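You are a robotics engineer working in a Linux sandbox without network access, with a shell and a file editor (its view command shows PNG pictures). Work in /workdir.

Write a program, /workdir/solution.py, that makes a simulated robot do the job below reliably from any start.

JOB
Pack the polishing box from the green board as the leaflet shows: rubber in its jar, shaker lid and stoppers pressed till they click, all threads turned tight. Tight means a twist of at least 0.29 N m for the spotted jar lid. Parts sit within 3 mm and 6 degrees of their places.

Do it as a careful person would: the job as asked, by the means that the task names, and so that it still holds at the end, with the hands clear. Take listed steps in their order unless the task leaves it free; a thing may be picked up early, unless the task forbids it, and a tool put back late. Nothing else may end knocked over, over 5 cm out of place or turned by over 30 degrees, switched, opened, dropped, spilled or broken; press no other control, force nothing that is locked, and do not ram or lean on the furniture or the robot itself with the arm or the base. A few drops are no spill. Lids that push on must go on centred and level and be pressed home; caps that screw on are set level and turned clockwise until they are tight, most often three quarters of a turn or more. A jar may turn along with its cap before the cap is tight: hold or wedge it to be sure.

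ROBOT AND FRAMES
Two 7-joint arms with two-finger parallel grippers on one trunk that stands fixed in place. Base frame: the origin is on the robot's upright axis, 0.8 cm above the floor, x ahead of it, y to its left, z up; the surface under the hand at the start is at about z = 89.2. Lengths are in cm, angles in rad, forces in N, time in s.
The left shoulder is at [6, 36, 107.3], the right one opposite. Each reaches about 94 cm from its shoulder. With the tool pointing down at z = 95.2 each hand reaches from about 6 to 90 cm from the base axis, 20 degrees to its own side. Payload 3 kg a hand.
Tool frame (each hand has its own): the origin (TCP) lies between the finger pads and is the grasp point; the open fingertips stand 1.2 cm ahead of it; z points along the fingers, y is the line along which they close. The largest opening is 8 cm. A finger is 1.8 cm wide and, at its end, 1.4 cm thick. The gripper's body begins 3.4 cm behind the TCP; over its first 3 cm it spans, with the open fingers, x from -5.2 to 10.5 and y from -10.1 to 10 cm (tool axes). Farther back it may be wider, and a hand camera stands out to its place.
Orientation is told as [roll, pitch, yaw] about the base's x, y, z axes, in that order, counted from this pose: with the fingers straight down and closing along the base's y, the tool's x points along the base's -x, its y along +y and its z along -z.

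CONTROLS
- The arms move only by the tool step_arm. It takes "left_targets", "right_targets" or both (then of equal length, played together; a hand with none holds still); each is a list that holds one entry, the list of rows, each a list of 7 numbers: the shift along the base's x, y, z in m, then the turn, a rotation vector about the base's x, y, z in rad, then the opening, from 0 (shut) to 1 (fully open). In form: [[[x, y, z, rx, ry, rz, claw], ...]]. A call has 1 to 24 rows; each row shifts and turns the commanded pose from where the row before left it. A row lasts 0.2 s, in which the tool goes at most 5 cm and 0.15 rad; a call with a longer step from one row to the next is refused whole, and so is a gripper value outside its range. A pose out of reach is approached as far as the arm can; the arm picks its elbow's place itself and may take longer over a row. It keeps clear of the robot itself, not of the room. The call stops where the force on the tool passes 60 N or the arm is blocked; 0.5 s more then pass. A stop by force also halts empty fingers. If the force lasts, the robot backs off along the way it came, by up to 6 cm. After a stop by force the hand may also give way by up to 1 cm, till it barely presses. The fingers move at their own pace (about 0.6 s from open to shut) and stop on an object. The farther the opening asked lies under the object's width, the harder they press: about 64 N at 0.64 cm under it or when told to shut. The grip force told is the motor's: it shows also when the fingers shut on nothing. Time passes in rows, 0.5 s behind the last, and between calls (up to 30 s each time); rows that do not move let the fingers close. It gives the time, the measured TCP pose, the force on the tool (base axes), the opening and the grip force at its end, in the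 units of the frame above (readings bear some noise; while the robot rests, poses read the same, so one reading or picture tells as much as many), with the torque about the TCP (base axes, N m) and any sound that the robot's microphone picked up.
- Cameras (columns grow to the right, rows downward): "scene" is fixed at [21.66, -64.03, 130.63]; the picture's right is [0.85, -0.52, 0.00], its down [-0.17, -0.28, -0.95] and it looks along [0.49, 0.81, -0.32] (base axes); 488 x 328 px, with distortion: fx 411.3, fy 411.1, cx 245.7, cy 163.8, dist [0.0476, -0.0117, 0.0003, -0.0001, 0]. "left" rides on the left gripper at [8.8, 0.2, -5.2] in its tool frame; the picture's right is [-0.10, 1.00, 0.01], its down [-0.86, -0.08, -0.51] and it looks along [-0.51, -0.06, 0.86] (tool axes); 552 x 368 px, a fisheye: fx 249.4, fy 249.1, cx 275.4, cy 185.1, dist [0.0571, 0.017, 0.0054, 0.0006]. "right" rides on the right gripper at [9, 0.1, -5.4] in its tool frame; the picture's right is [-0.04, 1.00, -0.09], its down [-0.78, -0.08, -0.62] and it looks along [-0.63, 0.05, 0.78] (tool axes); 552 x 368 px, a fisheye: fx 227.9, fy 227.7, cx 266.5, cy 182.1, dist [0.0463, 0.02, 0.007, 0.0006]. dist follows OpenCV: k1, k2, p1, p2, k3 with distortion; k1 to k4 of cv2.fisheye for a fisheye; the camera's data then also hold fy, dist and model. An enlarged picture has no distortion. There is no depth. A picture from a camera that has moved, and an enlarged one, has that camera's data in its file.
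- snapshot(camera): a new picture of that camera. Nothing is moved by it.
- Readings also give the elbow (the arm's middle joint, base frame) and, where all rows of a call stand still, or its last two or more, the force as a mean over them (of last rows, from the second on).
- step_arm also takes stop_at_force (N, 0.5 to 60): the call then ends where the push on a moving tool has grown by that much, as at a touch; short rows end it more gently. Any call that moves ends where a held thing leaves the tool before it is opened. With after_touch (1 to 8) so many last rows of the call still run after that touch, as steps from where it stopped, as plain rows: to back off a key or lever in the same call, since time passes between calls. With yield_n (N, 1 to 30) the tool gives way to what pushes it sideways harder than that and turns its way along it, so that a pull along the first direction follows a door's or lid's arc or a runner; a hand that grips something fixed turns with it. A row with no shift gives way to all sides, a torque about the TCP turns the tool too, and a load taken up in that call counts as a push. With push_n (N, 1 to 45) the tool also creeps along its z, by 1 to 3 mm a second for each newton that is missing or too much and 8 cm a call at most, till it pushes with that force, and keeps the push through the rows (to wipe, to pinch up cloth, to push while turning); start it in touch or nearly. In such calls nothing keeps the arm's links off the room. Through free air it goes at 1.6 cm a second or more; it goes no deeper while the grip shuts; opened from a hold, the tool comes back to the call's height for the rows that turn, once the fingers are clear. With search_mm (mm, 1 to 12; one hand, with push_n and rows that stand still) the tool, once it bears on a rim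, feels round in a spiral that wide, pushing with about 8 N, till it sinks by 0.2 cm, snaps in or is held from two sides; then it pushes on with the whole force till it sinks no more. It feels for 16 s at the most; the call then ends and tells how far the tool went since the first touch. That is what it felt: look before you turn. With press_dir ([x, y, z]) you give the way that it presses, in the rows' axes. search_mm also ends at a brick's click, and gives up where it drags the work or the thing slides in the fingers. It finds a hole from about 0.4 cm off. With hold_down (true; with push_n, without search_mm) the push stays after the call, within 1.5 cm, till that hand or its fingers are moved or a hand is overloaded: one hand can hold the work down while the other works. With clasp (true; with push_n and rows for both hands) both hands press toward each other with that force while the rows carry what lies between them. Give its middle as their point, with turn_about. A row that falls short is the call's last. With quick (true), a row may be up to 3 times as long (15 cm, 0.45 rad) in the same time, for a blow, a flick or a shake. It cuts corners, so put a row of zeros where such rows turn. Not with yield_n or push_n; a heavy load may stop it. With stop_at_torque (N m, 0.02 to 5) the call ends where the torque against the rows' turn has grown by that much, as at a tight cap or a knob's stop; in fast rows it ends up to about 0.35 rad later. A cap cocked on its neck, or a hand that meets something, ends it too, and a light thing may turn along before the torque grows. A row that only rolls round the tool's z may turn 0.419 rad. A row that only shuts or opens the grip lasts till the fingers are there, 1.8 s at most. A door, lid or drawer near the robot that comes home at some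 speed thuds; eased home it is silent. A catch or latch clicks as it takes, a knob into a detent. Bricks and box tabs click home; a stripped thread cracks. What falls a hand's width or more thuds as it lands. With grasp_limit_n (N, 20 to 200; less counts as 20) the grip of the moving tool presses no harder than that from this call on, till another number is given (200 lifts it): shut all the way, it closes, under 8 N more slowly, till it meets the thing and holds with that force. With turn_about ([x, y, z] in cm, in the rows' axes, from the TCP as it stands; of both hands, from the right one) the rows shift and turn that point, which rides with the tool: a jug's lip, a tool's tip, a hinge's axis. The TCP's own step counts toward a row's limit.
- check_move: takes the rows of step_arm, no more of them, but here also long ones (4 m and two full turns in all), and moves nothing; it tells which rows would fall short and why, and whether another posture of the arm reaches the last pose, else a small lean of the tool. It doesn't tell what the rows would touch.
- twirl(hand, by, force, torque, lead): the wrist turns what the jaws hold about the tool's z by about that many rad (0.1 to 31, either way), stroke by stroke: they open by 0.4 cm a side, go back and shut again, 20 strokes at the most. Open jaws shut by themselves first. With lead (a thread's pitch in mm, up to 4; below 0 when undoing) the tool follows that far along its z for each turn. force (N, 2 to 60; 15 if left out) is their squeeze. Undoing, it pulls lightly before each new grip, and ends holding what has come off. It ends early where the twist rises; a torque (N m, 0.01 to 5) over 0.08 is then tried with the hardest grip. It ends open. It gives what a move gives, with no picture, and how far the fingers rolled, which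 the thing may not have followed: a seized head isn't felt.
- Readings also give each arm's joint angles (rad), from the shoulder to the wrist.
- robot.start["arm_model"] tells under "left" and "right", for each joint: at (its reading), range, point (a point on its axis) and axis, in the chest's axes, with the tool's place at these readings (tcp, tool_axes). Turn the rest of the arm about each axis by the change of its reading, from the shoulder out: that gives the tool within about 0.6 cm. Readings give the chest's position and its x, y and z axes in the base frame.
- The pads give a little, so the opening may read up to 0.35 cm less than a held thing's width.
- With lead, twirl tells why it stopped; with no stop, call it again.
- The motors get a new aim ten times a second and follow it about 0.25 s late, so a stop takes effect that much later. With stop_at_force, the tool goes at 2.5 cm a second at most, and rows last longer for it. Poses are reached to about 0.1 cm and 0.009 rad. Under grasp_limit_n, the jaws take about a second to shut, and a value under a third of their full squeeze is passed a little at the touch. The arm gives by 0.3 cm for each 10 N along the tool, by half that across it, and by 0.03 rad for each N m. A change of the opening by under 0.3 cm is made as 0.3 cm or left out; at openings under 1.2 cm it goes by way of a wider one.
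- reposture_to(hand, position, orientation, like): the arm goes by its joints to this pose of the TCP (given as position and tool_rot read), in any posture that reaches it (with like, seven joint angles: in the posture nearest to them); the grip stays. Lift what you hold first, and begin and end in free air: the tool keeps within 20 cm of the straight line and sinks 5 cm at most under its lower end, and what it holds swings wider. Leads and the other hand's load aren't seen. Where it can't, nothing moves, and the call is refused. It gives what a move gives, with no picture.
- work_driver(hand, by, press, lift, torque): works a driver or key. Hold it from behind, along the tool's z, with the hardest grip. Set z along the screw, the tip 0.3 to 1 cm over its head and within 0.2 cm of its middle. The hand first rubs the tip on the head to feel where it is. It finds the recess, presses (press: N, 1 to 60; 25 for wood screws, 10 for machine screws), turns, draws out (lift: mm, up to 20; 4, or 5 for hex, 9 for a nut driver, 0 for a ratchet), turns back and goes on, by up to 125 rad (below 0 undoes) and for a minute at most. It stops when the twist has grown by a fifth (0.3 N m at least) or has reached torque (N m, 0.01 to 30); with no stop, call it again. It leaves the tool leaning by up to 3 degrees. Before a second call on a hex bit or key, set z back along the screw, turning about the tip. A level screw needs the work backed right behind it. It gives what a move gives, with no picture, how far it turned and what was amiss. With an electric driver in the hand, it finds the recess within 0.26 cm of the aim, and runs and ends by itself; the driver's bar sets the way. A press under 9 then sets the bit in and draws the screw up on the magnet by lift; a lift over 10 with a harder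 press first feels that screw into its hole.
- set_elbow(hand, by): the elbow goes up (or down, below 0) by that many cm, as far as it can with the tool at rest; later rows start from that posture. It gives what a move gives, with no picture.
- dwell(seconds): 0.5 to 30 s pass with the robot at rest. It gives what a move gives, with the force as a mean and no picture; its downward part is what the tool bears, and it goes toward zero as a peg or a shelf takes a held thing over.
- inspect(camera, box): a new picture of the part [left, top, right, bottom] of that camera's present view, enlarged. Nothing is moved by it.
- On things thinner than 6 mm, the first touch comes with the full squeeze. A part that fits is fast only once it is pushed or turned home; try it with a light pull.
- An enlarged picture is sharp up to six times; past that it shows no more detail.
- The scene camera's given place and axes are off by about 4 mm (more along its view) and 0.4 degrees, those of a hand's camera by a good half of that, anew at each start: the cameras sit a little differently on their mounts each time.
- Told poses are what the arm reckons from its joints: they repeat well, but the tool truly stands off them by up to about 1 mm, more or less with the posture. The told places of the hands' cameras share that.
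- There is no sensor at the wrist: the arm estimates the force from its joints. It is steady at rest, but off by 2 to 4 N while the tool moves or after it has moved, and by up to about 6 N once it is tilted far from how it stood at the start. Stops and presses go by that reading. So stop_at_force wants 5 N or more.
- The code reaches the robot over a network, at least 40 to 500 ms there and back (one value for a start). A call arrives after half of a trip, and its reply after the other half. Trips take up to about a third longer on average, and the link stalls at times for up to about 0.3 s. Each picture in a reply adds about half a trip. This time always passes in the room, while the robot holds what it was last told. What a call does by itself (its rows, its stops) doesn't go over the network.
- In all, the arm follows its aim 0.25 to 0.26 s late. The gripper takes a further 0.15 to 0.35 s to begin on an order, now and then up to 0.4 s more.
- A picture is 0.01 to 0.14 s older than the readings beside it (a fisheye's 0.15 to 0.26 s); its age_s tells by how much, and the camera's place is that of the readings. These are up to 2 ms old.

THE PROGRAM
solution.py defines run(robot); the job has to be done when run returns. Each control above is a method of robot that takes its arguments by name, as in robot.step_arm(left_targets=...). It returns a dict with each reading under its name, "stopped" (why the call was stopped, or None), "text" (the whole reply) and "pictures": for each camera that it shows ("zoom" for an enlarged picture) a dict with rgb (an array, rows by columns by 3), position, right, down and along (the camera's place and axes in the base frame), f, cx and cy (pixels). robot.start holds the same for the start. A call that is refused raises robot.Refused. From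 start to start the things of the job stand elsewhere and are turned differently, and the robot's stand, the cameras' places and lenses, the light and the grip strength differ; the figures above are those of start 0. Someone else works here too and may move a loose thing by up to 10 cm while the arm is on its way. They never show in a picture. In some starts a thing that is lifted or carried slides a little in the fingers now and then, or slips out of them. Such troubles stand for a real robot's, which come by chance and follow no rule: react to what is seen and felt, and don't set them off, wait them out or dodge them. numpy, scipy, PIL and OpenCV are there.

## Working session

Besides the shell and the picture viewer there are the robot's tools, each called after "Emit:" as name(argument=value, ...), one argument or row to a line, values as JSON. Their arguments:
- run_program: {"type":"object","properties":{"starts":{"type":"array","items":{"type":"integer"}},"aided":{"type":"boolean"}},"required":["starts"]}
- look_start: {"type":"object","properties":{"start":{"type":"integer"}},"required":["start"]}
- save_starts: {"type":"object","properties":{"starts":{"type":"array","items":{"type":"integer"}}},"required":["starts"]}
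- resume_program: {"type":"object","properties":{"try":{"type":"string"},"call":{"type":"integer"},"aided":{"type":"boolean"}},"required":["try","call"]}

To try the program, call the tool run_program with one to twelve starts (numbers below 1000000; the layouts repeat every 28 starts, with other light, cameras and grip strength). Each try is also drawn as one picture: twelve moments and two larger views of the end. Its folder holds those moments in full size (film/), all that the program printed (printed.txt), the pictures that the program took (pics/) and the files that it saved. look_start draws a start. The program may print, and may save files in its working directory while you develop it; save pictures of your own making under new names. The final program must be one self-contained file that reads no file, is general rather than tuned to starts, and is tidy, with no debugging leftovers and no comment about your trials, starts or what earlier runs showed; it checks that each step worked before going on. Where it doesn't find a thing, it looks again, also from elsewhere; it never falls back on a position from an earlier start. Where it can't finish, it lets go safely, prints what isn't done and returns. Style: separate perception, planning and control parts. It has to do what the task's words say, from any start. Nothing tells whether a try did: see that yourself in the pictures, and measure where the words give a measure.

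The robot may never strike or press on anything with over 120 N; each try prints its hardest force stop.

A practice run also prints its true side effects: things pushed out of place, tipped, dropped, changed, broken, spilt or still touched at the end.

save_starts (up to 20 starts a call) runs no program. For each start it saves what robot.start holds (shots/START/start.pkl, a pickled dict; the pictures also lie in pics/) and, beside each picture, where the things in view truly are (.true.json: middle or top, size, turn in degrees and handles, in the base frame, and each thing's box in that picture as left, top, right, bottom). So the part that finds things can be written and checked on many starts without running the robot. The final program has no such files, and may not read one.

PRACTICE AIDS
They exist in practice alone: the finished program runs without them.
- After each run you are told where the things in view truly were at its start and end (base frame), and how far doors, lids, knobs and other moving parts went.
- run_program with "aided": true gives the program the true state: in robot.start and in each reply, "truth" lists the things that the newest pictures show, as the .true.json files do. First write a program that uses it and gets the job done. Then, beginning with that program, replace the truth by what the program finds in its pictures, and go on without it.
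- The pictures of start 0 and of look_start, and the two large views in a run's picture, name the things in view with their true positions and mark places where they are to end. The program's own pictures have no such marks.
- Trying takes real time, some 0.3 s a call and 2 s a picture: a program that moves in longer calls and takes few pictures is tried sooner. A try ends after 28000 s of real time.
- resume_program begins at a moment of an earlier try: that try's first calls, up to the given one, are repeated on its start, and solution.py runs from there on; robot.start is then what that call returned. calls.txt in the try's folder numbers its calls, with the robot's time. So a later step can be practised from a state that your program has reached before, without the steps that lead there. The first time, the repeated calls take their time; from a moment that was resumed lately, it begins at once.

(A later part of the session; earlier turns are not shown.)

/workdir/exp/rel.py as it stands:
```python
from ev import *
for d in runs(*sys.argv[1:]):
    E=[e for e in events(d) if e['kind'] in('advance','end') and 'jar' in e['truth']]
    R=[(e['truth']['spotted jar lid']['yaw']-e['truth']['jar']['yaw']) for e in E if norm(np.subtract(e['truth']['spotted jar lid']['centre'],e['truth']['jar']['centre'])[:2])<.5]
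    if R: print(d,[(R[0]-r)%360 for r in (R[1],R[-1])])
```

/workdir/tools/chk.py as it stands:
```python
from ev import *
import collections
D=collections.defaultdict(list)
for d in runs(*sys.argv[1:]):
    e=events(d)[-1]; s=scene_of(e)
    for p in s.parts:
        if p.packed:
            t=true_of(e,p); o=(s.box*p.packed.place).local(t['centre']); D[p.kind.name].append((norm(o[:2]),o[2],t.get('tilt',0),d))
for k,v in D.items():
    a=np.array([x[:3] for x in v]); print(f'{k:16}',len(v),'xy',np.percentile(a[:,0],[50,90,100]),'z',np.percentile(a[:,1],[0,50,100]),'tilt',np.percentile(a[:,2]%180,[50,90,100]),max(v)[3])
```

```bash
cd /workdir && ./py tools/sm.py 041 2>&1 | tail -40; ./py tools/chk.py 041 2>&1 | tail -40; ./py exp/rel.py 041 2>&1 | tail -20; grep -l leant runs/041*/log.txt
```

```text
== 041_start140
. | . | 95 lid l[0,0] g43 0.12 0.71 | . | . | 269 stick r[-34,53] !shellac stick was missed. | 294 stopper r[0,0] rest !stopper is not where it was. | . | 332 block r[-22,68,0,0] rest | . | . | . | 424 spirit r[0,0,46,-45] rest | . | . | 512 stopper l[0,0]s | 544 stopper l[-22,68]s | 574 brush l[8,8] !The box is packed. | END 607 1201.8 cpu 139.2707581
== 041_start141
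 doubt polish bottle;. | . | 112 lid l[5,23] g54 0.74 | . | . | 254 oil r[8,8] rest | 291 polish r[7,8] rest | 323 spirit r[7,8] rest | 354 stick r[-28,60]s | 382 block r[-22,68,0,0] rest | . | . | . | . | . | 520 stopper l[0,0,30,-60] rest | . | 576 stopper r[45,-23,-23,68] rest | . | 628 brush l[7,8] !The box is packed. | END 657 1353.0 cpu 159.9482589
== 041_start142
. | . | 92 lid l[0,0] !spotted jar lid is not where it was. | 110 lid l[7,8] g66 0.85 | . | 212 lid l[-15,-15] !shaker lid has shifted. | . | 240 stick r[22,23,45,-45] rest !shellac stick has shifted. | 247 oil r[7,8] rest | 274 stick l[0,0,45,-45] rest | 308 stick r[45,-45]s | 338 block r[-13,0]s | . | . | . | . | . | . | 493 brush l[-7,-8] !The box is packed. | END 524 1059.7 cpu 115.0596836
== 041_start143
 doubt oil bottle;. | . | 124 lid l[28,45]s g60 0.71 | . | . | 267 stick l[0,0,45,-45] rest | . | . | . | 360 spirit r[0,0,45,-45] rest | . | 409 oil l[0,0,45,-45] rest | . | . | . | . | 542 brush r[-30,-30] !The box is packed. | END 572 1191.6 cpu 126.1700609
== 041_start144
 doubt oil bottle; doubt polish bottle; doubt rubber;. | 104 rubber l[-10,0,45,-45] rest | . | 162 lid l[7,8]s g54 1.03 | . | . | 314 oil r[7,8] rest | 345 stick r[0,0,38,-52] rest | 374 stick r[38,-52] !shellac stick is not where it was. | . | . | . | . | 470 spirit r[39,38,45,-45] rest | . | 522 stopper l[45,-23,23,-68] rest | . | 585 stopper l[45,-23,38,-52] rest | . | 641 stopper r[37,-30,23,-68] rest | . | 691 brush r[-8,-7] !The box is packed. | END 720 1577.8 cpu 159.3969650
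== 041_start145
. | . | 99 lid l[-6,-15] g49 0.86 | . | . | 231 stick l[15,15,45,-45] rest | 259 oil r[7,8] rest | 305 stick l[8,8,45,-45] rest | . | 362 block r[0,0]s | . | . | . | . | . | . | 533 brush r[0,0] !The box is packed. | END 569 975.8 cpu 116.01712879
== 041_start146
 doubt polish bottle; doubt brush; doubt stopper; doubt stopper;. | . | 142 lid l[0,0] g37 0.09 0.93 | . | . | 330 stick r[-2,0,45,-45] rest | . | 385 oil r[0,0] rest | 414 block l[22,22]? | . | . | . | . | . | . | 586 brush l[23,23] !The box is packed. | END 617 1038.2 cpu 135.9223552
== 041_start147
. | . | 96 lid l[8,8] g47 0.79 | . | . | 227 stick r[0,0,53,-37] rest | . | . | . | . | . | . | . | 425 stopper r[45,-23,-23,68] rest | . | 486 brush l[8,8] !The box is packed. | END 518 1015.1 cpu 123.9086052
== 041_start148
 doubt stopper;. | 89 rubber l[-15,-15] !rubber was missed. | 113 rubber l[-18,-15,30,-60] rest | . | 167 lid l[-7,8] g48 0.15 0.7 | . | . | 347 stick l[0,0,45,-45] rest | . | . | . | . | . | . | . | . | 559 brush l[8,8] !The box is packed. | END 590 1086.5 cpu 116.7531106
== 041_start149
. | . | 96 lid l[8,22] g61 0.79 | . | . | 230 spirit r[7,8] rest | 267 oil r[7,8] rest | . | . | . | . | 382 oil r[8,8] SLIP !right arm stopped on its way. | . | 423 stopper l[-7,-8]s | . | 489 stopper l[45,-23,23,-68] rest !stopper was missed. | 532 stopper l[-22,45,23,-68] rest | . | 592 brush r[0,0] !The box is packed. | END 625 1160.5 cpu 139.4316817
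== 041_start150
. | . | 91 lid l[3,15] g58 0.64 | . | . | 229 oil r[0,0] rest | 261 stick l[0,0,53,-38] rest | . | 316 block r[-22,68,0,0] rest | 346 block l[0,0]? | . | . | . | . | . | . | 512 brush l[8,8] !The box is packed. | END 540 1067.6 cpu 112.4197830
== 041_start151
. | . | 96 lid l[7,8] g43 0.84 | . | . | 226 block l[15,15] rest | 256 spirit r[7,8] rest | 288 stick r[44,-45]s | . | . | . | . | . | . | 450 stopper r[45,-23,-23,68] rest | . | 520 brush l[8,8] !The box is packed. | END 558 980.5 cpu 126.86623363
spirit bottle    12 xy [0.09 0.17 0.19] z [-0.12 -0.04  0.04] tilt [0. 0. 0.] 041_start142
oil bottle       12 xy [0.08 0.17 0.18] z [-0.12 -0.04  0.04] tilt [0. 0. 0.] 041_start149
polish bottle    12 xy [0.1  0.18 0.2 ] z [-0.12 -0.04  0.04] tilt [0. 0. 0.] 041_start149
spotted jar lid  12 xy [0.12 0.22 0.26] z [-0.42 -0.36 -0.28] tilt [0. 0. 0.] 041_start140
cork block       12 xy [0.12 0.18 0.23] z [-0.12 -0.04  0.04] tilt [0. 0. 0.] 041_start142
shellac stick    12 xy [0.08 0.17 0.18] z [-0.12 -0.04  0.04] tilt [0. 0. 0.] 041_start149
shaker           12 xy [0.11 0.16 0.25] z [-0.12 -0.04  0.04] tilt [0. 0. 0.] 041_start147
jar              12 xy [0.12 0.22 0.26] z [-0.12 -0.04  0.04] tilt [0. 0. 0.] 041_start140
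shaker lid       12 xy [0.11 0.16 0.25] z [-0.28 -0.23 -0.16] tilt [0. 0. 0.] 041_start147
brush            12 xy [0.08 0.19 0.28] z [-0.15 -0.09 -0.01] tilt [0. 0. 2.] 041_start142
rubber           12 xy [0.17 0.29 0.36] z [0.03 0.08 0.17] tilt [0. 0. 1.] 041_start150
stopper          36 xy [0.09 0.18 0.2 ] z [-0.28 -0.23 -0.16] tilt [0. 0. 0.] 041_start149
041_start140 [270.0, 270.0]
041_start141 [270.0, 270.0]
041_start142 [269.0, 270.0]
041_start143 [266.0, 266.0]
041_start144 [262.0, 262.0]
041_start145 [269.0, 269.0]
041_start146 [271.0, 271.0]
041_start147 [269.0, 269.0]
041_start148 [269.0, 269.0]
041_start149 [271.0, 271.0]
041_start150 [270.0, 270.0]
041_start151 [270.0, 270.0]
```

```bash
cd /workdir && ls; ls src tools; cat tools/build.py; cat tools/chk.py; wc -l src/*
```

```text
bak
exp
pics
py
runs
shots
solution.py
src
start0
tools
src:
00_head.py
10_geometry.py
20_shapes.py
24_hand.py
25_kit.py
28_scene.py
30_view.py
35_box.py
40_parts.py
45_clutter.py
50_arm.py
55_relief.py
58_plan.py
60_route.py
70_hand.py
72_lookout.py
74_handler.py
76_finish.py
78_job.py

tools:
build.py
chk.py
data.py
ed.py
ev.py
lg.py
lq.sh
mont.py
plotlay.py
resume.py
show.py
sm.py
sol.py
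truth.py
tw.sh
import sys,glob
s=''.join(open(f).read() for f in sorted(glob.glob('/workdir/src/*.py')))
open('/workdir/tools/sol.py','w').write(s)
if len(sys.argv)>1 and sys.argv[1]=='lib': sys.exit()
for f in sys.argv[1:]: s+='\n'+open(f).read()
open('/workdir/solution.py','w').write(s.rstrip()+'\n')
compile(s,'solution.py','exec')

import symtable,builtins
_s=open('/workdir/tools/sol.py').read(); _t=symtable.symtable(_s,'s','exec'); _def={x.get_name() for x in _t.get_symbols() if x.is_assigned() or x.is_imported()}; _used=set(); _def|={'size','self','shape','height'}
def _walk(t):
    _used.update(x.get_name() for x in t.get_symbols() if x.is_referenced() and (x.is_global() or t is _t))
    for c in t.get_children(): _walk(c)
_walk(_t)
if _used-_def-set(dir(builtins)): print('UNDEFINED',_used-_def-set(dir(builtins)))
if _def-_used-{'run'}: print('unused',_def-_used-{'run'})
from ev import *
import collections
D=collections.defaultdict(list)
for d in runs(*sys.argv[1:]):
    e=events(d)[-1]; s=scene_of(e)
    for p in s.parts:
        if p.packed:
            t=true_of(e,p); o=(s.box*p.packed.place).local(t['centre']); D[p.kind.name].append((norm(o[:2]),o[2],t.get('tilt',0),d))
for k,v in D.items():
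    a=np.array([x[:3] for x in v]); print(f'{k:16}',len(v),'xy',np.percentile(a[:,0],[50,90,100]),'z',np.percentile(a[:,1],[0,50,100]),'tilt',np.percentile(a[:,2]%180,[50,90,100]),max(v)[3])
    17 src/00_head.py
   101 src/10_geometry.py
   181 src/20_shapes.py
    46 src/24_hand.py
   224 src/25_kit.py
    94 src/28_scene.py
   133 src/30_view.py
   138 src/35_box.py
   327 src/40_parts.py
    38 src/45_clutter.py
   105 src/50_arm.py
    73 src/55_relief.py
   337 src/58_plan.py
    79 src/60_route.py
   230 src/70_hand.py
   131 src/72_lookout.py
   190 src/74_handler.py
   118 src/76_finish.py
    96 src/78_job.py
  2658 total
```

```bash
cd /workdir && ./py tools/build.py && wc solution.py && sed -n 1,680p solution.py
```

```text
  2658  15528 132114 solution.py
"""Packs the polishing box in the order that its leaflet shows.

The file has five parts: geometry, the shapes of the kit, perception, planning and control.
Lengths are in cm, angles in rad, forces in N.
"""
import itertools
import re
from contextlib import suppress
from dataclasses import dataclass, replace
from functools import cache, cached_property

import cv2
import numpy as np
from scipy import ndimage, optimize
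from scipy.spatial import KDTree
from scipy.spatial.transform import Rotation


# ======================================================================================
# Geometry
# ======================================================================================

X, Y, Z = np.eye(3)


def norm(v):
    return np.sqrt(np.einsum("...i,...i", v, v))


def unit(v):
    v = np.asarray(v, float)
    return v / np.maximum(norm(v), 1e-9)[..., None]


def turn(rotvec):
    return cv2.Rodrigues(np.asarray(rotvec, float))[0]


def rotvec_of(matrix):
    return Rotation.from_matrix(matrix).as_rotvec()


def wrap(angle):
    return (angle + np.pi) % (2 * np.pi) - np.pi


def heading_of(v):
    return np.arctan2(v[..., 1], v[..., 0])


def level(angle):
    """The horizontal unit vector with this heading."""
    return np.stack([np.cos(angle), np.sin(angle), np.zeros_like(angle, float)], -1)


def angle_between(a, b):
    return np.arccos(np.clip(np.sum(unit(a) * unit(b), -1), -1, 1))


def shortest_turn(a, b):
    """The smallest rotation that takes direction a to direction b."""
    axis = np.cross(a, b)
    if norm(axis) < 1e-8:
        axis = np.cross(a, X if abs(a[0]) < 0.9 else Y)
    return turn(unit(axis) * angle_between(a, b))


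def steps(low, high, spacing):
    """Evenly spread values from low to high, at most spacing apart."""
    return np.linspace(low, high, int(np.ceil(abs(high - low) / spacing - 1e-9)) + 1)


def grid(*axes):
    return np.stack(np.meshgrid(*axes, indexing="ij"), -1).reshape(-1, len(axes)).astype(float)


def disc(radius):
    """A round kernel with this radius in cells."""
    span = np.arange(-int(radius + 0.4), int(radius + 0.4) + 1)
    return (np.hypot(*np.meshgrid(span, span)) <= radius + 0.4).astype(np.uint8)


class Pose:
    """A rigid frame: its origin p and its axes, the columns of R."""

    def __init__(self, p=(0, 0, 0), R=None):
        self.p = np.array(p, float)
        self.R = np.eye(3) if R is None else np.array(R, float)

    def __mul__(self, other):
        return Pose(self.p + self.R @ other.p, self.R @ other.R)

    @property
    def axis(self):
        return self.R[:, 2]

    def inverse(self):
        return Pose(-self.R.T @ self.p, self.R.T)

    def apply(self, points):
        return np.asarray(points) @ self.R.T + self.p

    def local(self, points):
        return (np.asarray(points) - self.p) @ self.R

    def shifted(self, shift):
        return Pose(self.p + shift, self.R)

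    def turned(self, matrix, about=None):
        about = self.p if about is None else about
        return Pose(about + matrix @ (self.p - about), matrix @ self.R)

    def is_near(self, other, distance, angle):
        return norm(other.p - self.p) <= distance and norm(rotvec_of(other.R @ self.R.T)) <= angle

    def toward(self, other, share):
        return Pose(self.p + share * (other.p - self.p), turn(share * rotvec_of(other.R @ self.R.T)) @ self.R)


# ======================================================================================
# Shapes
# ======================================================================================

class Shape:
    """A solid in its own frame.

    skin, normals and paints sample its surface; outline(eye) gives the points and tangents
    of the edges seen from there; contains(points) tells which points lie inside.
    """

    def hides(self, points, eye):
        """Which of the points this solid hides from the eye."""
        rays = unit(eye - points)
        middle = -np.sum(points * rays, -1)
        half = np.sqrt(np.maximum(self.reach ** 2 - np.sum(points ** 2, -1) + middle ** 2, 0))
        near, far = np.maximum(middle - half, 0.12), np.minimum(middle + half, norm(eye - points))
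        hidden = far > near
        if hidden.any():
            depths = near[hidden, None] + (far - near)[hidden, None] * (np.arange(24) / 23) ** 1.5
            hidden[hidden] = self.contains(points[hidden, None] + depths[..., None] * rays[hidden, None]).any(1)
        return hidden

    def lift(self, axes):
        """How far the origin lies above the lowest point when the solid has these axes."""
        return -(self.skin @ axes[2]).min()

    @cached_property
    def dabs(self):
        """An even choice of some two hundred painted points of the skin."""
        painted = np.flatnonzero(self.paints != "")
        return painted[(np.arange(200) * 0.618034 % 1 * len(painted)).astype(int)]


class Lathe(Shape):
    """A solid of revolution about z, with its origin at half its height.

    The profile runs from the middle of the foot to the middle of the top. Each row gives a
    radius, a height, the paint of the stretch that ends there, and whether that ring shows
    as a line.
    """

    def __init__(self, profile, height=None):
        rz = np.array([row[:2] for row in profile], float)
        self.height, self.radius = height or rz[:, 1].max(), rz[:, 0].max()
        self.symmetries = np.array([turn(angle * Z) for angle in np.radians(np.arange(0, 360, 10))])
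        self.rz = rz = rz - [0, self.height / 2]
        self.reach = norm(rz).max()
        self.lined = np.array([len(row) > 3 for row in profile])
        self.slopes = unit(np.diff(rz, axis=0)[:, ::-1] * [1, -1])
        skin, normals, paints = [], [], []
        for a, b, slope, row in zip(rz, rz[1:], self.slopes, profile[1:]):
            for share in steps(0, 1, min(0.16 / norm(b - a), 0.5))[1:]:
                r, z = a + share * (b - a)
                ring = level(steps(0, 2 * np.pi, 0.16 / max(r, 0.1))[1:])
                skin.append(r * ring + z * Z)
                normals.append(slope[0] * ring + slope[1] * Z)
                paints += [row[2] if share < 1 else ""] * len(ring)
        self.skin, self.normals, self.paints = np.vstack(skin), np.vstack(normals), np.array(paints)
        section = np.zeros((int(self.height * 50) + 9, int(self.radius * 50) + 5), np.uint8)
        cv2.fillPoly(section, [np.round((rz + [0, self.height / 2]) * 50 + [0, 4]).astype(np.int32)], 1)
        self.section = cv2.erode(section, np.ones((5, 5))).astype(bool)

    def aligned(self, axes, like):
        """Of the axes that give the same solid as these, those nearest to like."""
        return shortest_turn(like[:, 2], axes[:, 2]) @ like

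    def contains(self, points):
        rows, columns = self.section.shape
        r = np.minimum(np.hypot(points[..., 0], points[..., 1]) * 50 + 0.5, columns - 1)
        z = np.clip((points[..., 2] + self.height / 2) * 50 + 4.5, 0, rows - 1)
        return self.section[z.astype(int), r.astype(int)]

    @cache
    def rings(self, spacing):
        """Points round every ring of the profile: the ring's number, the point and its tangent."""
        angles = [steps(0, 2 * np.pi, spacing / r)[1:] for r in self.rz[1:-1, 0]]
        ring, angles = np.repeat(np.arange(len(angles)) + 1, list(map(len, angles))), np.concatenate(angles)
        return ring, self.rz[ring, :1] * level(angles) + self.rz[ring, 1:] * Z, level(angles + np.pi / 2)

    @cache
    def flanks(self, spacing):
        """Points along every stretch of the profile: the stretch's number, the point and its tangent."""
        lines = [line_points(a, b, spacing) for a, b in zip(self.rz, self.rz[1:])]
        return np.repeat(np.arange(len(lines)), [len(line) for line, _ in lines]), *joined(lines)

    def outline(self, eye, spacing):
        swing = self.slopes[:, 0] * np.hypot(eye[0], eye[1])
        bias = self.slopes[:, 1] * eye[2] - np.sum(self.slopes * self.rz[:-1], 1)
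        ring, points, tangents = self.rings(spacing)
        cosines = tangents @ level(heading_of(eye) + np.pi / 2)
        before, after = (swing[k] * cosines + bias[k] > 0 for k in (ring - 1, ring))
        shown = np.where(self.lined[ring], before | after, before ^ after)
        edges = [(points[shown], tangents[shown])]
        grazed = (abs(bias) < abs(swing))[self.flanks(spacing)[0]]
        stretch, *flank = (values[grazed] for values in self.flanks(spacing))
        for side in (-1, 1):
            radial = level(heading_of(eye) + side * np.arccos(-bias[stretch] / swing[stretch]))
            edges.append([rz[:, :1] * radial + rz[:, 1:] * Z for rz in flank])
        points, tangents = joined(edges)
        seen = ~self.hides(points, eye)
        return points[seen], tangents[seen]


class Brick(Shape):
    """A cuboid with bevelled edges."""

    def __init__(self, size, bevel=0.0, paint=""):
        self.half, self.bevel = np.array(size) / 2, bevel
        self.height, self.radius, self.reach = size[2], norm(self.half[:2]), norm(self.half)
        self.symmetries = Rotation.create_group("D4" if size[0] == size[1] else "D2").as_matrix()
        skin, normals, paints = [], [], []
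        for k, side in itertools.product(range(3), (-1, 1)):
            face = grid(*[[side * h] if i == k else steps(bevel - h, h - bevel, 0.16)
                          for i, h in enumerate(self.half)])
            skin.append(face)
            normals.append(np.tile(side * np.eye(3)[k], (len(face), 1)))
            paints += [paint] * len(face)
        self.skin, self.normals, self.paints = np.vstack(skin), np.vstack(normals), np.array(paints)

    def aligned(self, axes, like):
        return max(axes @ self.symmetries, key=lambda other: np.sum(other * like))

    def contains(self, points):
        return (abs(points) < self.half - self.bevel / 2).all(-1)

    def outline(self, eye, spacing):
        corners = np.vstack([grid(*[(-h, h) for h in self.half - self.bevel * (1 - e)]) for e in np.eye(3)])
        seen = (corners - eye) @ shortest_turn(Z, -eye)
        rim = corners[cv2.convexHull((1000 * seen[:, :2] / seen[:, 2:]).astype(np.float32), returnPoints=False)[:, 0]]
        return polygon_points(rim, spacing)


class Easel(Shape):
    """A leaning sheet with its stand, with its origin in the middle of the sheet."""

    def __init__(self, width, setback, height, depth):
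        self.half, self.back = np.array([width, setback, height]) / 2, depth - setback / 2
        self.reach = norm(self.half + (depth - setback) * Y)
        self.corners = self.half * [[-1, -1, -1], [1, -1, -1], [1, 1, 1], [-1, 1, 1]]
        self.skin = grid(steps(-width / 2, width / 2, 0.2), steps(-setback / 2, self.back, 0.2), [0])
        self.skin[:, 2] = np.minimum(self.skin[:, 1] / self.half[1], 1) * self.half[2]

    def contains(self, points):
        x, y, z = np.moveaxis(points / self.half, -1, 0)
        return (abs(x) < 1.02) & (points[..., 1] < self.back) & (z < np.minimum(y, 1) + 0.05) & (z > -1)


def line_points(a, b, spacing):
    """Points along a straight edge, and their tangents."""
    a, b = np.asarray(a, float), np.asarray(b, float)
    count = int(norm(b - a) / spacing + 0.5)
    return a + ((np.arange(count) + 0.5) / max(count, 1))[:, None] * (b - a), np.tile(unit(b - a), (count, 1))


def polygon_points(corners, spacing):
    return joined(line_points(a, b, spacing) for a, b in zip(corners, np.roll(corners, 1, 0)))


def joined(edges):
    points, tangents = zip(*edges)
    return np.vstack(points), np.vstack(tangents)


def loop_points(centre, size, spacing):
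    """Points and tangents round a level circle (one size) or rectangle (two sizes)."""
    if len(size) == 1:
        angles = steps(0, 2 * np.pi, 2 * spacing / size[0])[1:]
        return centre + size[0] / 2 * level(angles), level(angles + np.pi / 2)
    corners = centre + np.array([[1, 1, 0], [-1, 1, 0], [-1, -1, 0], [1, -1, 0]]) * [size[0] / 2, size[1] / 2, 0]
    return polygon_points(corners, spacing)


def crosses_box(points, eye, low, high):
    """Which of the sight lines from the eye to the points pass through the box."""
    rays = points - eye
    rays = np.where(abs(rays) < 1e-9, 1e-9, rays)
    a, b = (np.asarray(low) - eye) / rays, (np.asarray(high) - eye) / rays
    return np.maximum(np.minimum(a, b).max(-1), 0) < np.minimum(np.maximum(a, b).min(-1), 1)


# The hand, as boxes in the tool's frame, and the forearm, as balls: how far each lies behind
# the wrist and toward the robot's middle, and its radius.

HANDS = ("left", "right")
DOWN = np.diag([-1.0, 1.0, -1.0])
TIP = 1.2
WIDEST = 8.0
TOUCH = 6.0
PAD_MIDDLE, PAD_HALF = 0.35, (0.9, 1.0, 0.85)
PALM = ((-2.1, -10.3, -6.0), (2.1, 10.3, -3.4))
HAND_BOXES = [
    PALM,
    ((-2.7, -10.3, -8.0), (2.7, 10.3, -6.0)),
    ((-3.2, -10.4, -11.5), (3.2, 10.4, -8.0)),
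    ((-3.6, -9.0, -15.0), (3.6, 9.0, -11.5)),
    ((-4.4, -3.5, -24.0), (4.4, 3.5, -10.5)),
    ((-5.3, -2.5, -8.2), (-2.7, 2.5, -4.3)),
    ((2.7, -0.8, -9.8), (7.5, 0.8, -6.5)),
    ((7.3, -1.7, -8.3), (11.0, 1.7, -4.7)),
]
FOREARM = [(0, 0, 5), (0, 4, 5), (0, 8, 5), (5, 8, 4.2), (10, 7, 3.8), (15, 4.5, 4.3), (20, 1, 5.5), (27, 0, 5.5)]


def finger_boxes(opening):
    """Pad, slant and root of both fingers."""
    boxes = []
    for half, inner, outer, back, front in ((0.9, 0, 1.4, -0.5, TIP), (1.0, 0.8, 2.1, -1.4, -0.5),
                                            (1.05, 1.2, 2.65, -3.4, -1.4)):
        for side in (-1, 1):
            near, far = sorted((side * (opening / 2 + inner), side * (opening / 2 + outer)))
            boxes.append(((-half, near, back), (half, far, front)))
    return boxes


def cloud_of(boxes, spacing):
    """Points on the faces of the boxes."""
    clouds = []
    for low, high in boxes:
        points = grid(*[steps(a, b, spacing) for a, b in zip(low, high)])
        clouds.append(points[(np.isclose(points, low) | np.isclose(points, high)).any(1)])
    return np.vstack(clouds)


FINGER_CLOUD = np.vstack([cloud_of([box], 0.3 if box[1][2] > 0 else 0.55) for box in finger_boxes(0)[1::2]])
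BODY_CLOUD = np.vstack([cloud_of([box], 0.8 if box[1][2] > -7 else 1.5) for box in HAND_BOXES])


# The box and the board. Places are given in the box's frame: the origin lies under its
# middle on the board, x runs along the row of bottles toward the brush, y from the front
# to that row. The board's frame is the box's as it stands at first.

BOARD_HEIGHT = 91.0
TABLE, DECK, CRUISE = -1.2, 4.6, 13.0
BOX_SIZE = (24.2, 16.6, 5.0)
BAIZE_SIZE = (56.4, 24.4)
LEAFLET = Easel(42.0, 15.1, 26.5, 19.3)


@dataclass(eq=False)
class Level:
    """A level circle (one size) or rectangle (two sizes) at some height, sunk below rim if a hole."""
    centre: tuple
    size: tuple
    height: float
    rim: float = DECK

    def covers(self, places):
        if len(self.size) == 1:
            return norm(places - self.centre) < self.size[0] / 2
        return (abs(places - self.centre) < np.divide(self.size, 2)).all(-1)

    def edge(self, height, spacing):
< truncated lines 374-378 >
...9.5, -8.8), (12.0, 3.2), 1.4, 0.0), Level((-25.5, -8.8), (3.6, 3.6), 2.6, 0.0)]
WALLS, INSET = Level((0.0, 0.0), BOX_SIZE[:2], BOX_SIZE[2], 0.0), Level((0.0, 0.0), (22.6, 15.0), DECK, BOX_SIZE[2])
TERRACES = [BOARD, BAIZE, *RACKS, WALLS, INSET]
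RACK_HOLES = [*(Level((x, -8.8), (1.2,), 0.4, 1.4) for x in (15.5, 19.5, 23.5)),
              Level((-25.5, -8.8), (1.05,), 0.1, 2.6)]
POCKETS = {
    "polish bottle": Level((-7.8, 4.4), (4.76,), 1.2),
    "spirit bottle": Level((-0.5, 4.4), (4.16,), 1.2),
    "oil bottle": Level((6.2, 4.4), (3.56,), 1.2),
    "brush": Level((10.2, 4.8), (1.0,), 1.25),
    "shellac stick": Level((10.2, 0.4), (1.44, 1.44), 1.6),
    "jar": Level((-7.2, -3.8), (5.96,), 2.2),
    "shaker": Level((-0.3, -4.2), (3.66,), 2.6),
    "cork block": Level((7.2, -4.4), (6.76, 2.76), 2.4),
}
HOLES = [*RACK_HOLES, *POCKETS.values()]
OF_BOARD = {BOARD, BAIZE, *RACKS, *RACK_HOLES}


# The loose parts. A part's own z points up when it is packed. Paints are ranges of hue
# (degrees), saturation and brightness.

LINE = True
PAINTS = {
    "amber": ((17, 38), (0.56, 1.0), (140, 255)),
    "black": ((0, 360), (0.0, 0.15), (15, 95)),
    "blue": ((205, 245), (0.45, 1.0), (50, 255)),
    "brass": ((20, 45), (0.5, 1.0), (35, 150)),
    "bristle": ((5, 38), (0.22, 0.48), (30, 85)),
    "brown": ((5, 26), (0.48, 0.8), (55, 185)),
    "cloth": ((-20, 40), (0.1, 0.5), (10, 56)),
    "cork": ((22, 40), (0.34, 0.55), (85, 240)),
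    "cream": ((10, 80), (0.04, 0.3), (140, 255)),
    "frill": ((-10, 28), (0.22, 0.6), (70, 220)),
    "handle": ((5, 26), (0.6, 1.0), (55, 220)),
    "red": ((-32, 6), (0.45, 1.0), (70, 255)),
    "spotted": ((-32, 6), (0.35, 1.0), (70, 255)),
    "tin": ((0, 360), (0.0, 0.15), (62, 255)),
    "yellow": ((28, 56), (0.5, 1.0), (55, 255)),
}


@dataclass
class Grasp:
    """The tool's pose in a part's frame, the width between the pads and how poor the hold is."""
    tool: Pose
    width: float
    cost: float


@dataclass
class Band:
    """A stretch of even width that the pads can close on, along y, with z as its length.

    span, and the heights that the pads' middle may take, count from the part's foot. The pads
    may also stand aside by the offsets; flat is the half width of a level face.
    """
    width: float
    span: tuple
    heights: tuple
    offsets: tuple = (0.0,)
    flat: float = 0.0
    cost: float = 0.0
    frame: Pose = None


class Kind:
    """One sort of part: its solid, what shows of it, how it can lie and how it can be held."""

    def __init__(self, name, shape, bands, tilts=(0, 90), look=None, clarity=0.65, squeeze=45, soft=False):
        self.name, self.shape, self.bands, self.look, self.clarity = name, shape, bands, look or shape, clarity
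        self.squeeze, self.soft = squeeze, soft
        self.rests = [turn(np.radians(tilt) * X) for tilt in tilts]

    @property
    def safe_rests(self):
        """The ways in which the part may be put down: lying, or upright if it is not slender."""
        stands = self.shape.height < 6 * self.shape.radius
        return [rest for rest in self.rests if abs(rest[2, 2]) < 0.1 or (stands and rest[2, 2] > 0.9)]

    @cached_property
    def grasps(self):
        grasps, skin, pitches = [], self.shape.skin[::5], np.radians(np.arange(-180, 180, 7.5))
        for band in self.bands:
            frame = band.frame or Pose(-self.shape.height / 2 * Z)
            face = grid(steps(-band.flat, band.flat, 0.1), [0], steps(*band.span, 0.05))
            boxes = np.array(HAND_BOXES + finger_boxes(band.width + 0.2)) + 0.07 * np.array([[-1], [1]])
            for height, offset, pitch in itertools.product(band.heights, band.offsets, pitches):
                axes = turn(pitch * Y) @ DOWN
                tool = Pose(height * Z + np.copysign(offset, pitch) * X - PAD_MIDDLE * axes[:, 2], axes)
                touched = face[(abs(tool.local(face) - PAD_MIDDLE * Z) < PAD_HALF).all(1)]
                contact = min(norm(np.ptp(touched, axis=0)), 1.7) if len(touched) else 0
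                points = (frame * tool).local(skin)[:, None]
                if contact > 0.5 and not ((points > boxes[:, 0]) & (points < boxes[:, 1])).all(-1).any():
                    grasps.append(Grasp(frame * tool, band.width, band.cost + 0.8 / contact + 0.4 * offset))
        return grasps


def bottle(name, r, paint):
    return Kind(name, Lathe([(0, 0), (r - 0.17, 0, paint), (r, 0.17, paint), (r, 2.4, paint), (r, 6.0, ""),
                             (r, 6.4, paint), (0.95, 8.0, paint), (0.95, 8.5, paint), (1.03, 8.6, paint),
                             (1.03, 9.8, paint), (0.58, 9.8, paint, LINE), (0.58, 8.2, ""), (0, 8.2, "")]),
                [Band(2.06, (8.6, 9.8), (9.2, 9.45)), Band(2 * r, (0.2, 6.4), (3.5, 5.6, 6.2), cost=0.2),
                 Band(2 * r, (0.2, 6.4), (1.2,), cost=1.0)])


def lid(name, r, height, paint, side, top, heights, clarity):
    return Kind(name, Lathe([(0, 0), (r - 0.2, 0, paint, LINE), (r, 0, paint), (r, height - 0.1, side),
                             (r - 0.05, height, paint, LINE), (0, height, top)]),
                [Band(2 * r, (0, height), (*heights, *(height - h for h in heights)), (0.0, 0.45))],
                tilts=(0, 180, 90), clarity=clarity)


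JAR = Kind("jar", Lathe([(0, 0), (2.9, 0, ""), (2.9, 3.6, ""), (2.5, 5.0, ""), (2.8, 5.35, ""), (2.5, 5.5, ""),
                         (2.5, 6.8, ""), (0, 6.8, "")]),
           [Band(5.0, (5.6, 6.8), (6.6, 6.9)), Band(5.8, (0.2, 3.6), (2.8,), cost=0.5)],
           look=Lathe([(2.5, 5.3), (2.82, 5.3, "red"), (2.82, 5.4, "red"), (2.5, 5.5, "red"), (2.5, 5.25, "red"),
                       (2.6, 5.25, "")], height=6.8))
RUBBER = Kind("rubber", Lathe([(0, 0), (1.5, 0, ""), (1.65, 1.0, ""), (1.38, 2.8, ""), (1.38, 5.4, ""), (0, 5.4, "")]),
              [Band(2.76, (3.0, 5.4), (4.5, 4.8))],
              look=Lathe([(0, 0), (1.45, 0, "cloth"), (1.62, 0.3, "cloth"), (1.65, 1.2, "cloth"), (1.45, 2.4, "cloth"),
                          (1.0, 3.9, "cloth"), (1.55, 4.8, "frill"), (1.55, 5.1, "frill"), (0, 4.9, "frill")],
                         height=5.4),
              clarity=0.37, squeeze=25, soft=True)
JAR_LID = lid("spotted jar lid", 2.8, 1.4, "red", "red", "spotted", (1.1, 1.3, 1.5), 0.6)
SHAKER = Kind("shaker", Lathe([(0, 0), (1.57, 0, "tin"), (1.75, 0.22, ""), (1.75, 3.4, "yellow"), (1.75, 3.7, "tin"),
                               (1.57, 3.7, "tin"), (1.57, 4.3, "tin"), (1.5, 4.4, "tin"), (0, 4.4, "tin")]),
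              [Band(3.5, (0, 3.7), (3.4, 3.75))], squeeze=32)
SHAKER_LID = lid("shaker lid", 1.85, 1.1, "tin", "", "tin", (1.05, 1.25, 1.42), 0.7)
STICK = Kind("shellac stick", Brick((1.3, 1.3, 6.0), 0.05, "amber"),
             [Band(1.3, (0, 6), (5.0, 5.5, 5.9), (0.0, 0.45, 0.8), 0.65),
              Band(1.3, (0, 6), (3.5, 4.8, 6.0), (0.95,), 0.65),
              Band(6.0, (-0.65, 0.65), (0.45, 0.95), flat=0.65, frame=Pose(R=turn(np.pi / 2 * X)))], tilts=(90, 0))
BLOCK = Kind("cork block", Brick((6.6, 2.6, 4.4), 0.2, "cork"),
             [Band(2.6, (0.2, 4.2), (3.5, 3.8, 4.1), (0.0, 2.0), 3.1),
              Band(6.6, (0.2, 4.2), (3.8, 4.15), (0.0, 0.3), 1.1, 0.4, Pose(-2.2 * Z, turn(np.pi / 2 * Z))),
              Band(4.4, (-1.1, 1.1), (0.3,), (0.0, 2.0), 3.1, 0.4, Pose(R=turn(np.pi / 2 * X)))])
BLOCK.rests.append(turn(np.pi / 2 * Y))
POLISH = bottle("polish bottle", 2.3, "brown")
SPIRIT = bottle("spirit bottle", 2.0, "blue")
OIL = bottle("oil bottle", 1.7, "cream")
STOPPER = Kind("stopper", Lathe([(0, 0), (0.43, 0, "cork"), (0.55, 0.15, "cork"), (0.55, 1.0, "cork", LINE),
                                 (1.05, 1.0, "black", LINE), (1.05, 2.08, "black"), (0.98, 2.2, "black", LINE),
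                                 (0, 2.2, "black")]),
               [Band(2.1, (1.0, 2.15), (0.75, 1.1, 1.6, 2.05, 2.3), (0.0, 0.4))], tilts=(0, 180, 90, 60), clarity=0.6)
BRUSH = Kind("brush", Lathe([(0, 0), (0.42, 0, "handle"), (0.45, 3.8, "handle"), (0.65, 5.5, "handle"),
                             (0.65, 8.3, "handle"), (0.68, 8.35, ""), (0.68, 9.5, "brass"), (0.9, 10.7, "bristle"),
                             (0.3, 12.4, "bristle"), (0, 12.4, "bristle")]),
             [Band(1.33, (5.5, 9.5), (6.6, 7.6, 8.4, 8.85), (0.0, 0.4, 0.8))])


@dataclass(eq=False)
class Step:
    """One step of the leaflet: a part goes into a pocket, or onto the part that stands there.

    foot is the height of the part's foot above the pocket's floor, depth how far it slides
    in, and short how far above its place it may be let go.
    """
    kind: Kind
    host: Kind = None
    foot: float = 0.0
    depth: float = None
    short: float = 0.0
    finish: str = None

    def __post_init__(self):
        self.pocket = POCKETS[(self.host or self.kind).name]
        self.depth = self.depth or DECK - self.pocket.height
        self.name = self.kind.name + (f" of the {self.host.name}" if self.kind is STOPPER else "")
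        self.place = Pose([*self.pocket.centre, self.pocket.height + self.foot + self.kind.shape.height / 2])

    @cached_property
    def top(self):
        """The level top of the part once it is packed."""
        shape = self.kind.shape
        size = np.ptp(shape.skin[shape.skin[:, 2] > shape.height / 2 - 0.01, :2], axis=0)
        height = self.place.p[2] + shape.height / 2
        return Level(self.pocket.centre, size[:1] if isinstance(shape, Lathe) else size, height)


GROUPS = [
    [Step(JAR)],
    [Step(RUBBER, JAR, 0.33, 6.5, 3.4)],
    [Step(JAR_LID, JAR, 6.08, 0.72, finish="screw")],
    [Step(SHAKER)],
    [Step(SHAKER_LID, SHAKER, 3.85, 0.55, 0.15, "press")],
    [Step(STICK)],
    [Step(BLOCK)],
    [Step(kind) for kind in (POLISH, SPIRIT, OIL)],
    [Step(STOPPER, kind, 9.0, 0.8, 0.25, "press") for kind in (POLISH, SPIRIT, OIL)],
    [Step(BRUSH)],
]
STEPS = [step for group in GROUPS for step in group]


@dataclass(eq=False)
class Part:
    """A part, the step that has packed it, how often it was carried, and the tool poses at which that went wrong."""
    kind: Kind
    pose: Pose = None
    packed: Step = None
    carries: int = 0
    mishaps: tuple = ()


class Scene:
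    """What is known of the table: the poses of board and box, the parts, and points on other things."""

    def __init__(self):
        self.board = self.box = Pose([60, 0, BOARD_HEIGHT], turn(-np.pi / 2 * Z))
        self.parts = [Part(kind) for kind in (SPIRIT, OIL, POLISH, JAR_LID, BLOCK, STICK, SHAKER, JAR, SHAKER_LID,
                                              BRUSH, RUBBER, STOPPER, STOPPER, STOPPER)]
        self.leaflet = None
        self.clutter = np.zeros((0, 3))

    def place_box(self, box):
        """Sets box and board and, till it is seen, keeps room for the leaflet behind them."""
        self.board = self.box = box
        self.leaflet = box * Pose([0, BAIZE_SIZE[1] / 2 + LEAFLET.half[1] + 4, TABLE + LEAFLET.half[2]])

    def place_part(self, part, pose):
        """Notes where a part was found; what was taken for clutter there is that part."""
        part.pose = pose
        self.clutter = self.clutter[KDTree(pose.apply(part.kind.shape.skin)).query(self.clutter)[0] > 1.2]

    def trim_clutter(self, point):
        """Gives up a centimetre of the room that is kept above the clutter round this point."""
        self.clutter[norm(self.clutter - point) < 20] -= Z

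    def shift(self, board, box):
        """Moves the board with the parts that lie on it, and the box with those that are in it."""
        for part in self.others():
            if self.covers(WALLS, part.pose.p):
                part.pose = box * self.box.inverse() * part.pose
            elif self.covers(BOARD, part.pose.p):
                part.pose = board * self.board.inverse() * part.pose
        self.board, self.box = board, box

    @property
    def done(self):
        return [part.packed for part in self.parts if part.packed]

    def pending(self, wanted):
        return [step for step in wanted if step not in self.done]

    def is_seated(self, step, pose):
        """Whether a part at this pose sits where the step puts it; the rubber may lie anyhow in its jar."""
        place = self.box * step.place
        shift = place.local(pose.p)
        if step.kind.soft:
            return norm(shift) < 2
        tilt = angle_between(step.kind.shape.aligned(pose.R, place.R)[:, 2], Z)
        return norm(shift[:2]) < 0.45 and -0.7 < shift[2] < 0.4 and tilt < 0.12

    def others(self, *left_out):
        return [part for part in self.parts if part.pose is not None and part not in left_out]

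    def solids(self, *left_out):
        """The shapes and poses of the leaflet and the parts."""
        parts = [(part.kind.shape, part.pose) for part in self.others(*left_out)]
        return parts + [(LEAFLET, self.leaflet)] * (self.leaflet is not None)

    def frame(self, area):
        return self.board if area in OF_BOARD else self.box

    def covers(self, area, points):
        return area.covers(self.frame(area).local(points)[..., :2])

    def ground(self, points):
        """The height of the table, the board, the box or a packed part under each point."""
        places = [frame.local(points)[..., :2] for frame in (self.box, self.board)]
        heights = np.full(places[0].shape[:-1], TABLE)
        for area in TERRACES + HOLES + sorted((step.top for step in self.done), key=lambda top: top.height):
            heights[area.covers(places[area in OF_BOARD])] = area.height
        return self.board.p[2] + heights

    def hides(self, points, eye, *left_out):
        """Which points the board's fittings, the leaflet or an opaque part hide from the eye."""
        hidden = np.zeros(len(points), bool)
        for area in (BOARD, *RACKS, WALLS):
            frame, centre, half = self.frame(area), np.array(area.centre), np.divide(area.size, 2)
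            low, high = [*(centre - half), TABLE], [*(centre + half), area.height - 0.5]
            hidden |= crosses_box(frame.local(points), frame.local(eye), low, high)
        for shape, pose in self.solids(*left_out):
            if shape is not JAR.shape:
                hidden |= shape.hides(pose.local(points), pose.local(eye))
        return hidden

# ======================================================================================
# Perception
# ======================================================================================

CHANNELS = np.array([[0.4, 0.4, 0.2], [1.2, -1.2, 0], [0, 1.2, -1.2]], np.float32)


class View:
    """A picture with its camera, and the pose and opening of the hand that carries it."""

    def __init__(self, picture, hand=None, tool=None, opening=0.0, distance=42.0):
        self.rgb = np.ascontiguousarray(picture["rgb"])
        self.told = Pose(picture["position"], np.c_[picture["right"], picture["down"], picture["along"]])
        self.pose = self.told
        self.focal = np.array([picture["f"], picture.get("fy", picture["f"])])
        self.centre = np.array([picture["cx"], picture["cy"]])
```

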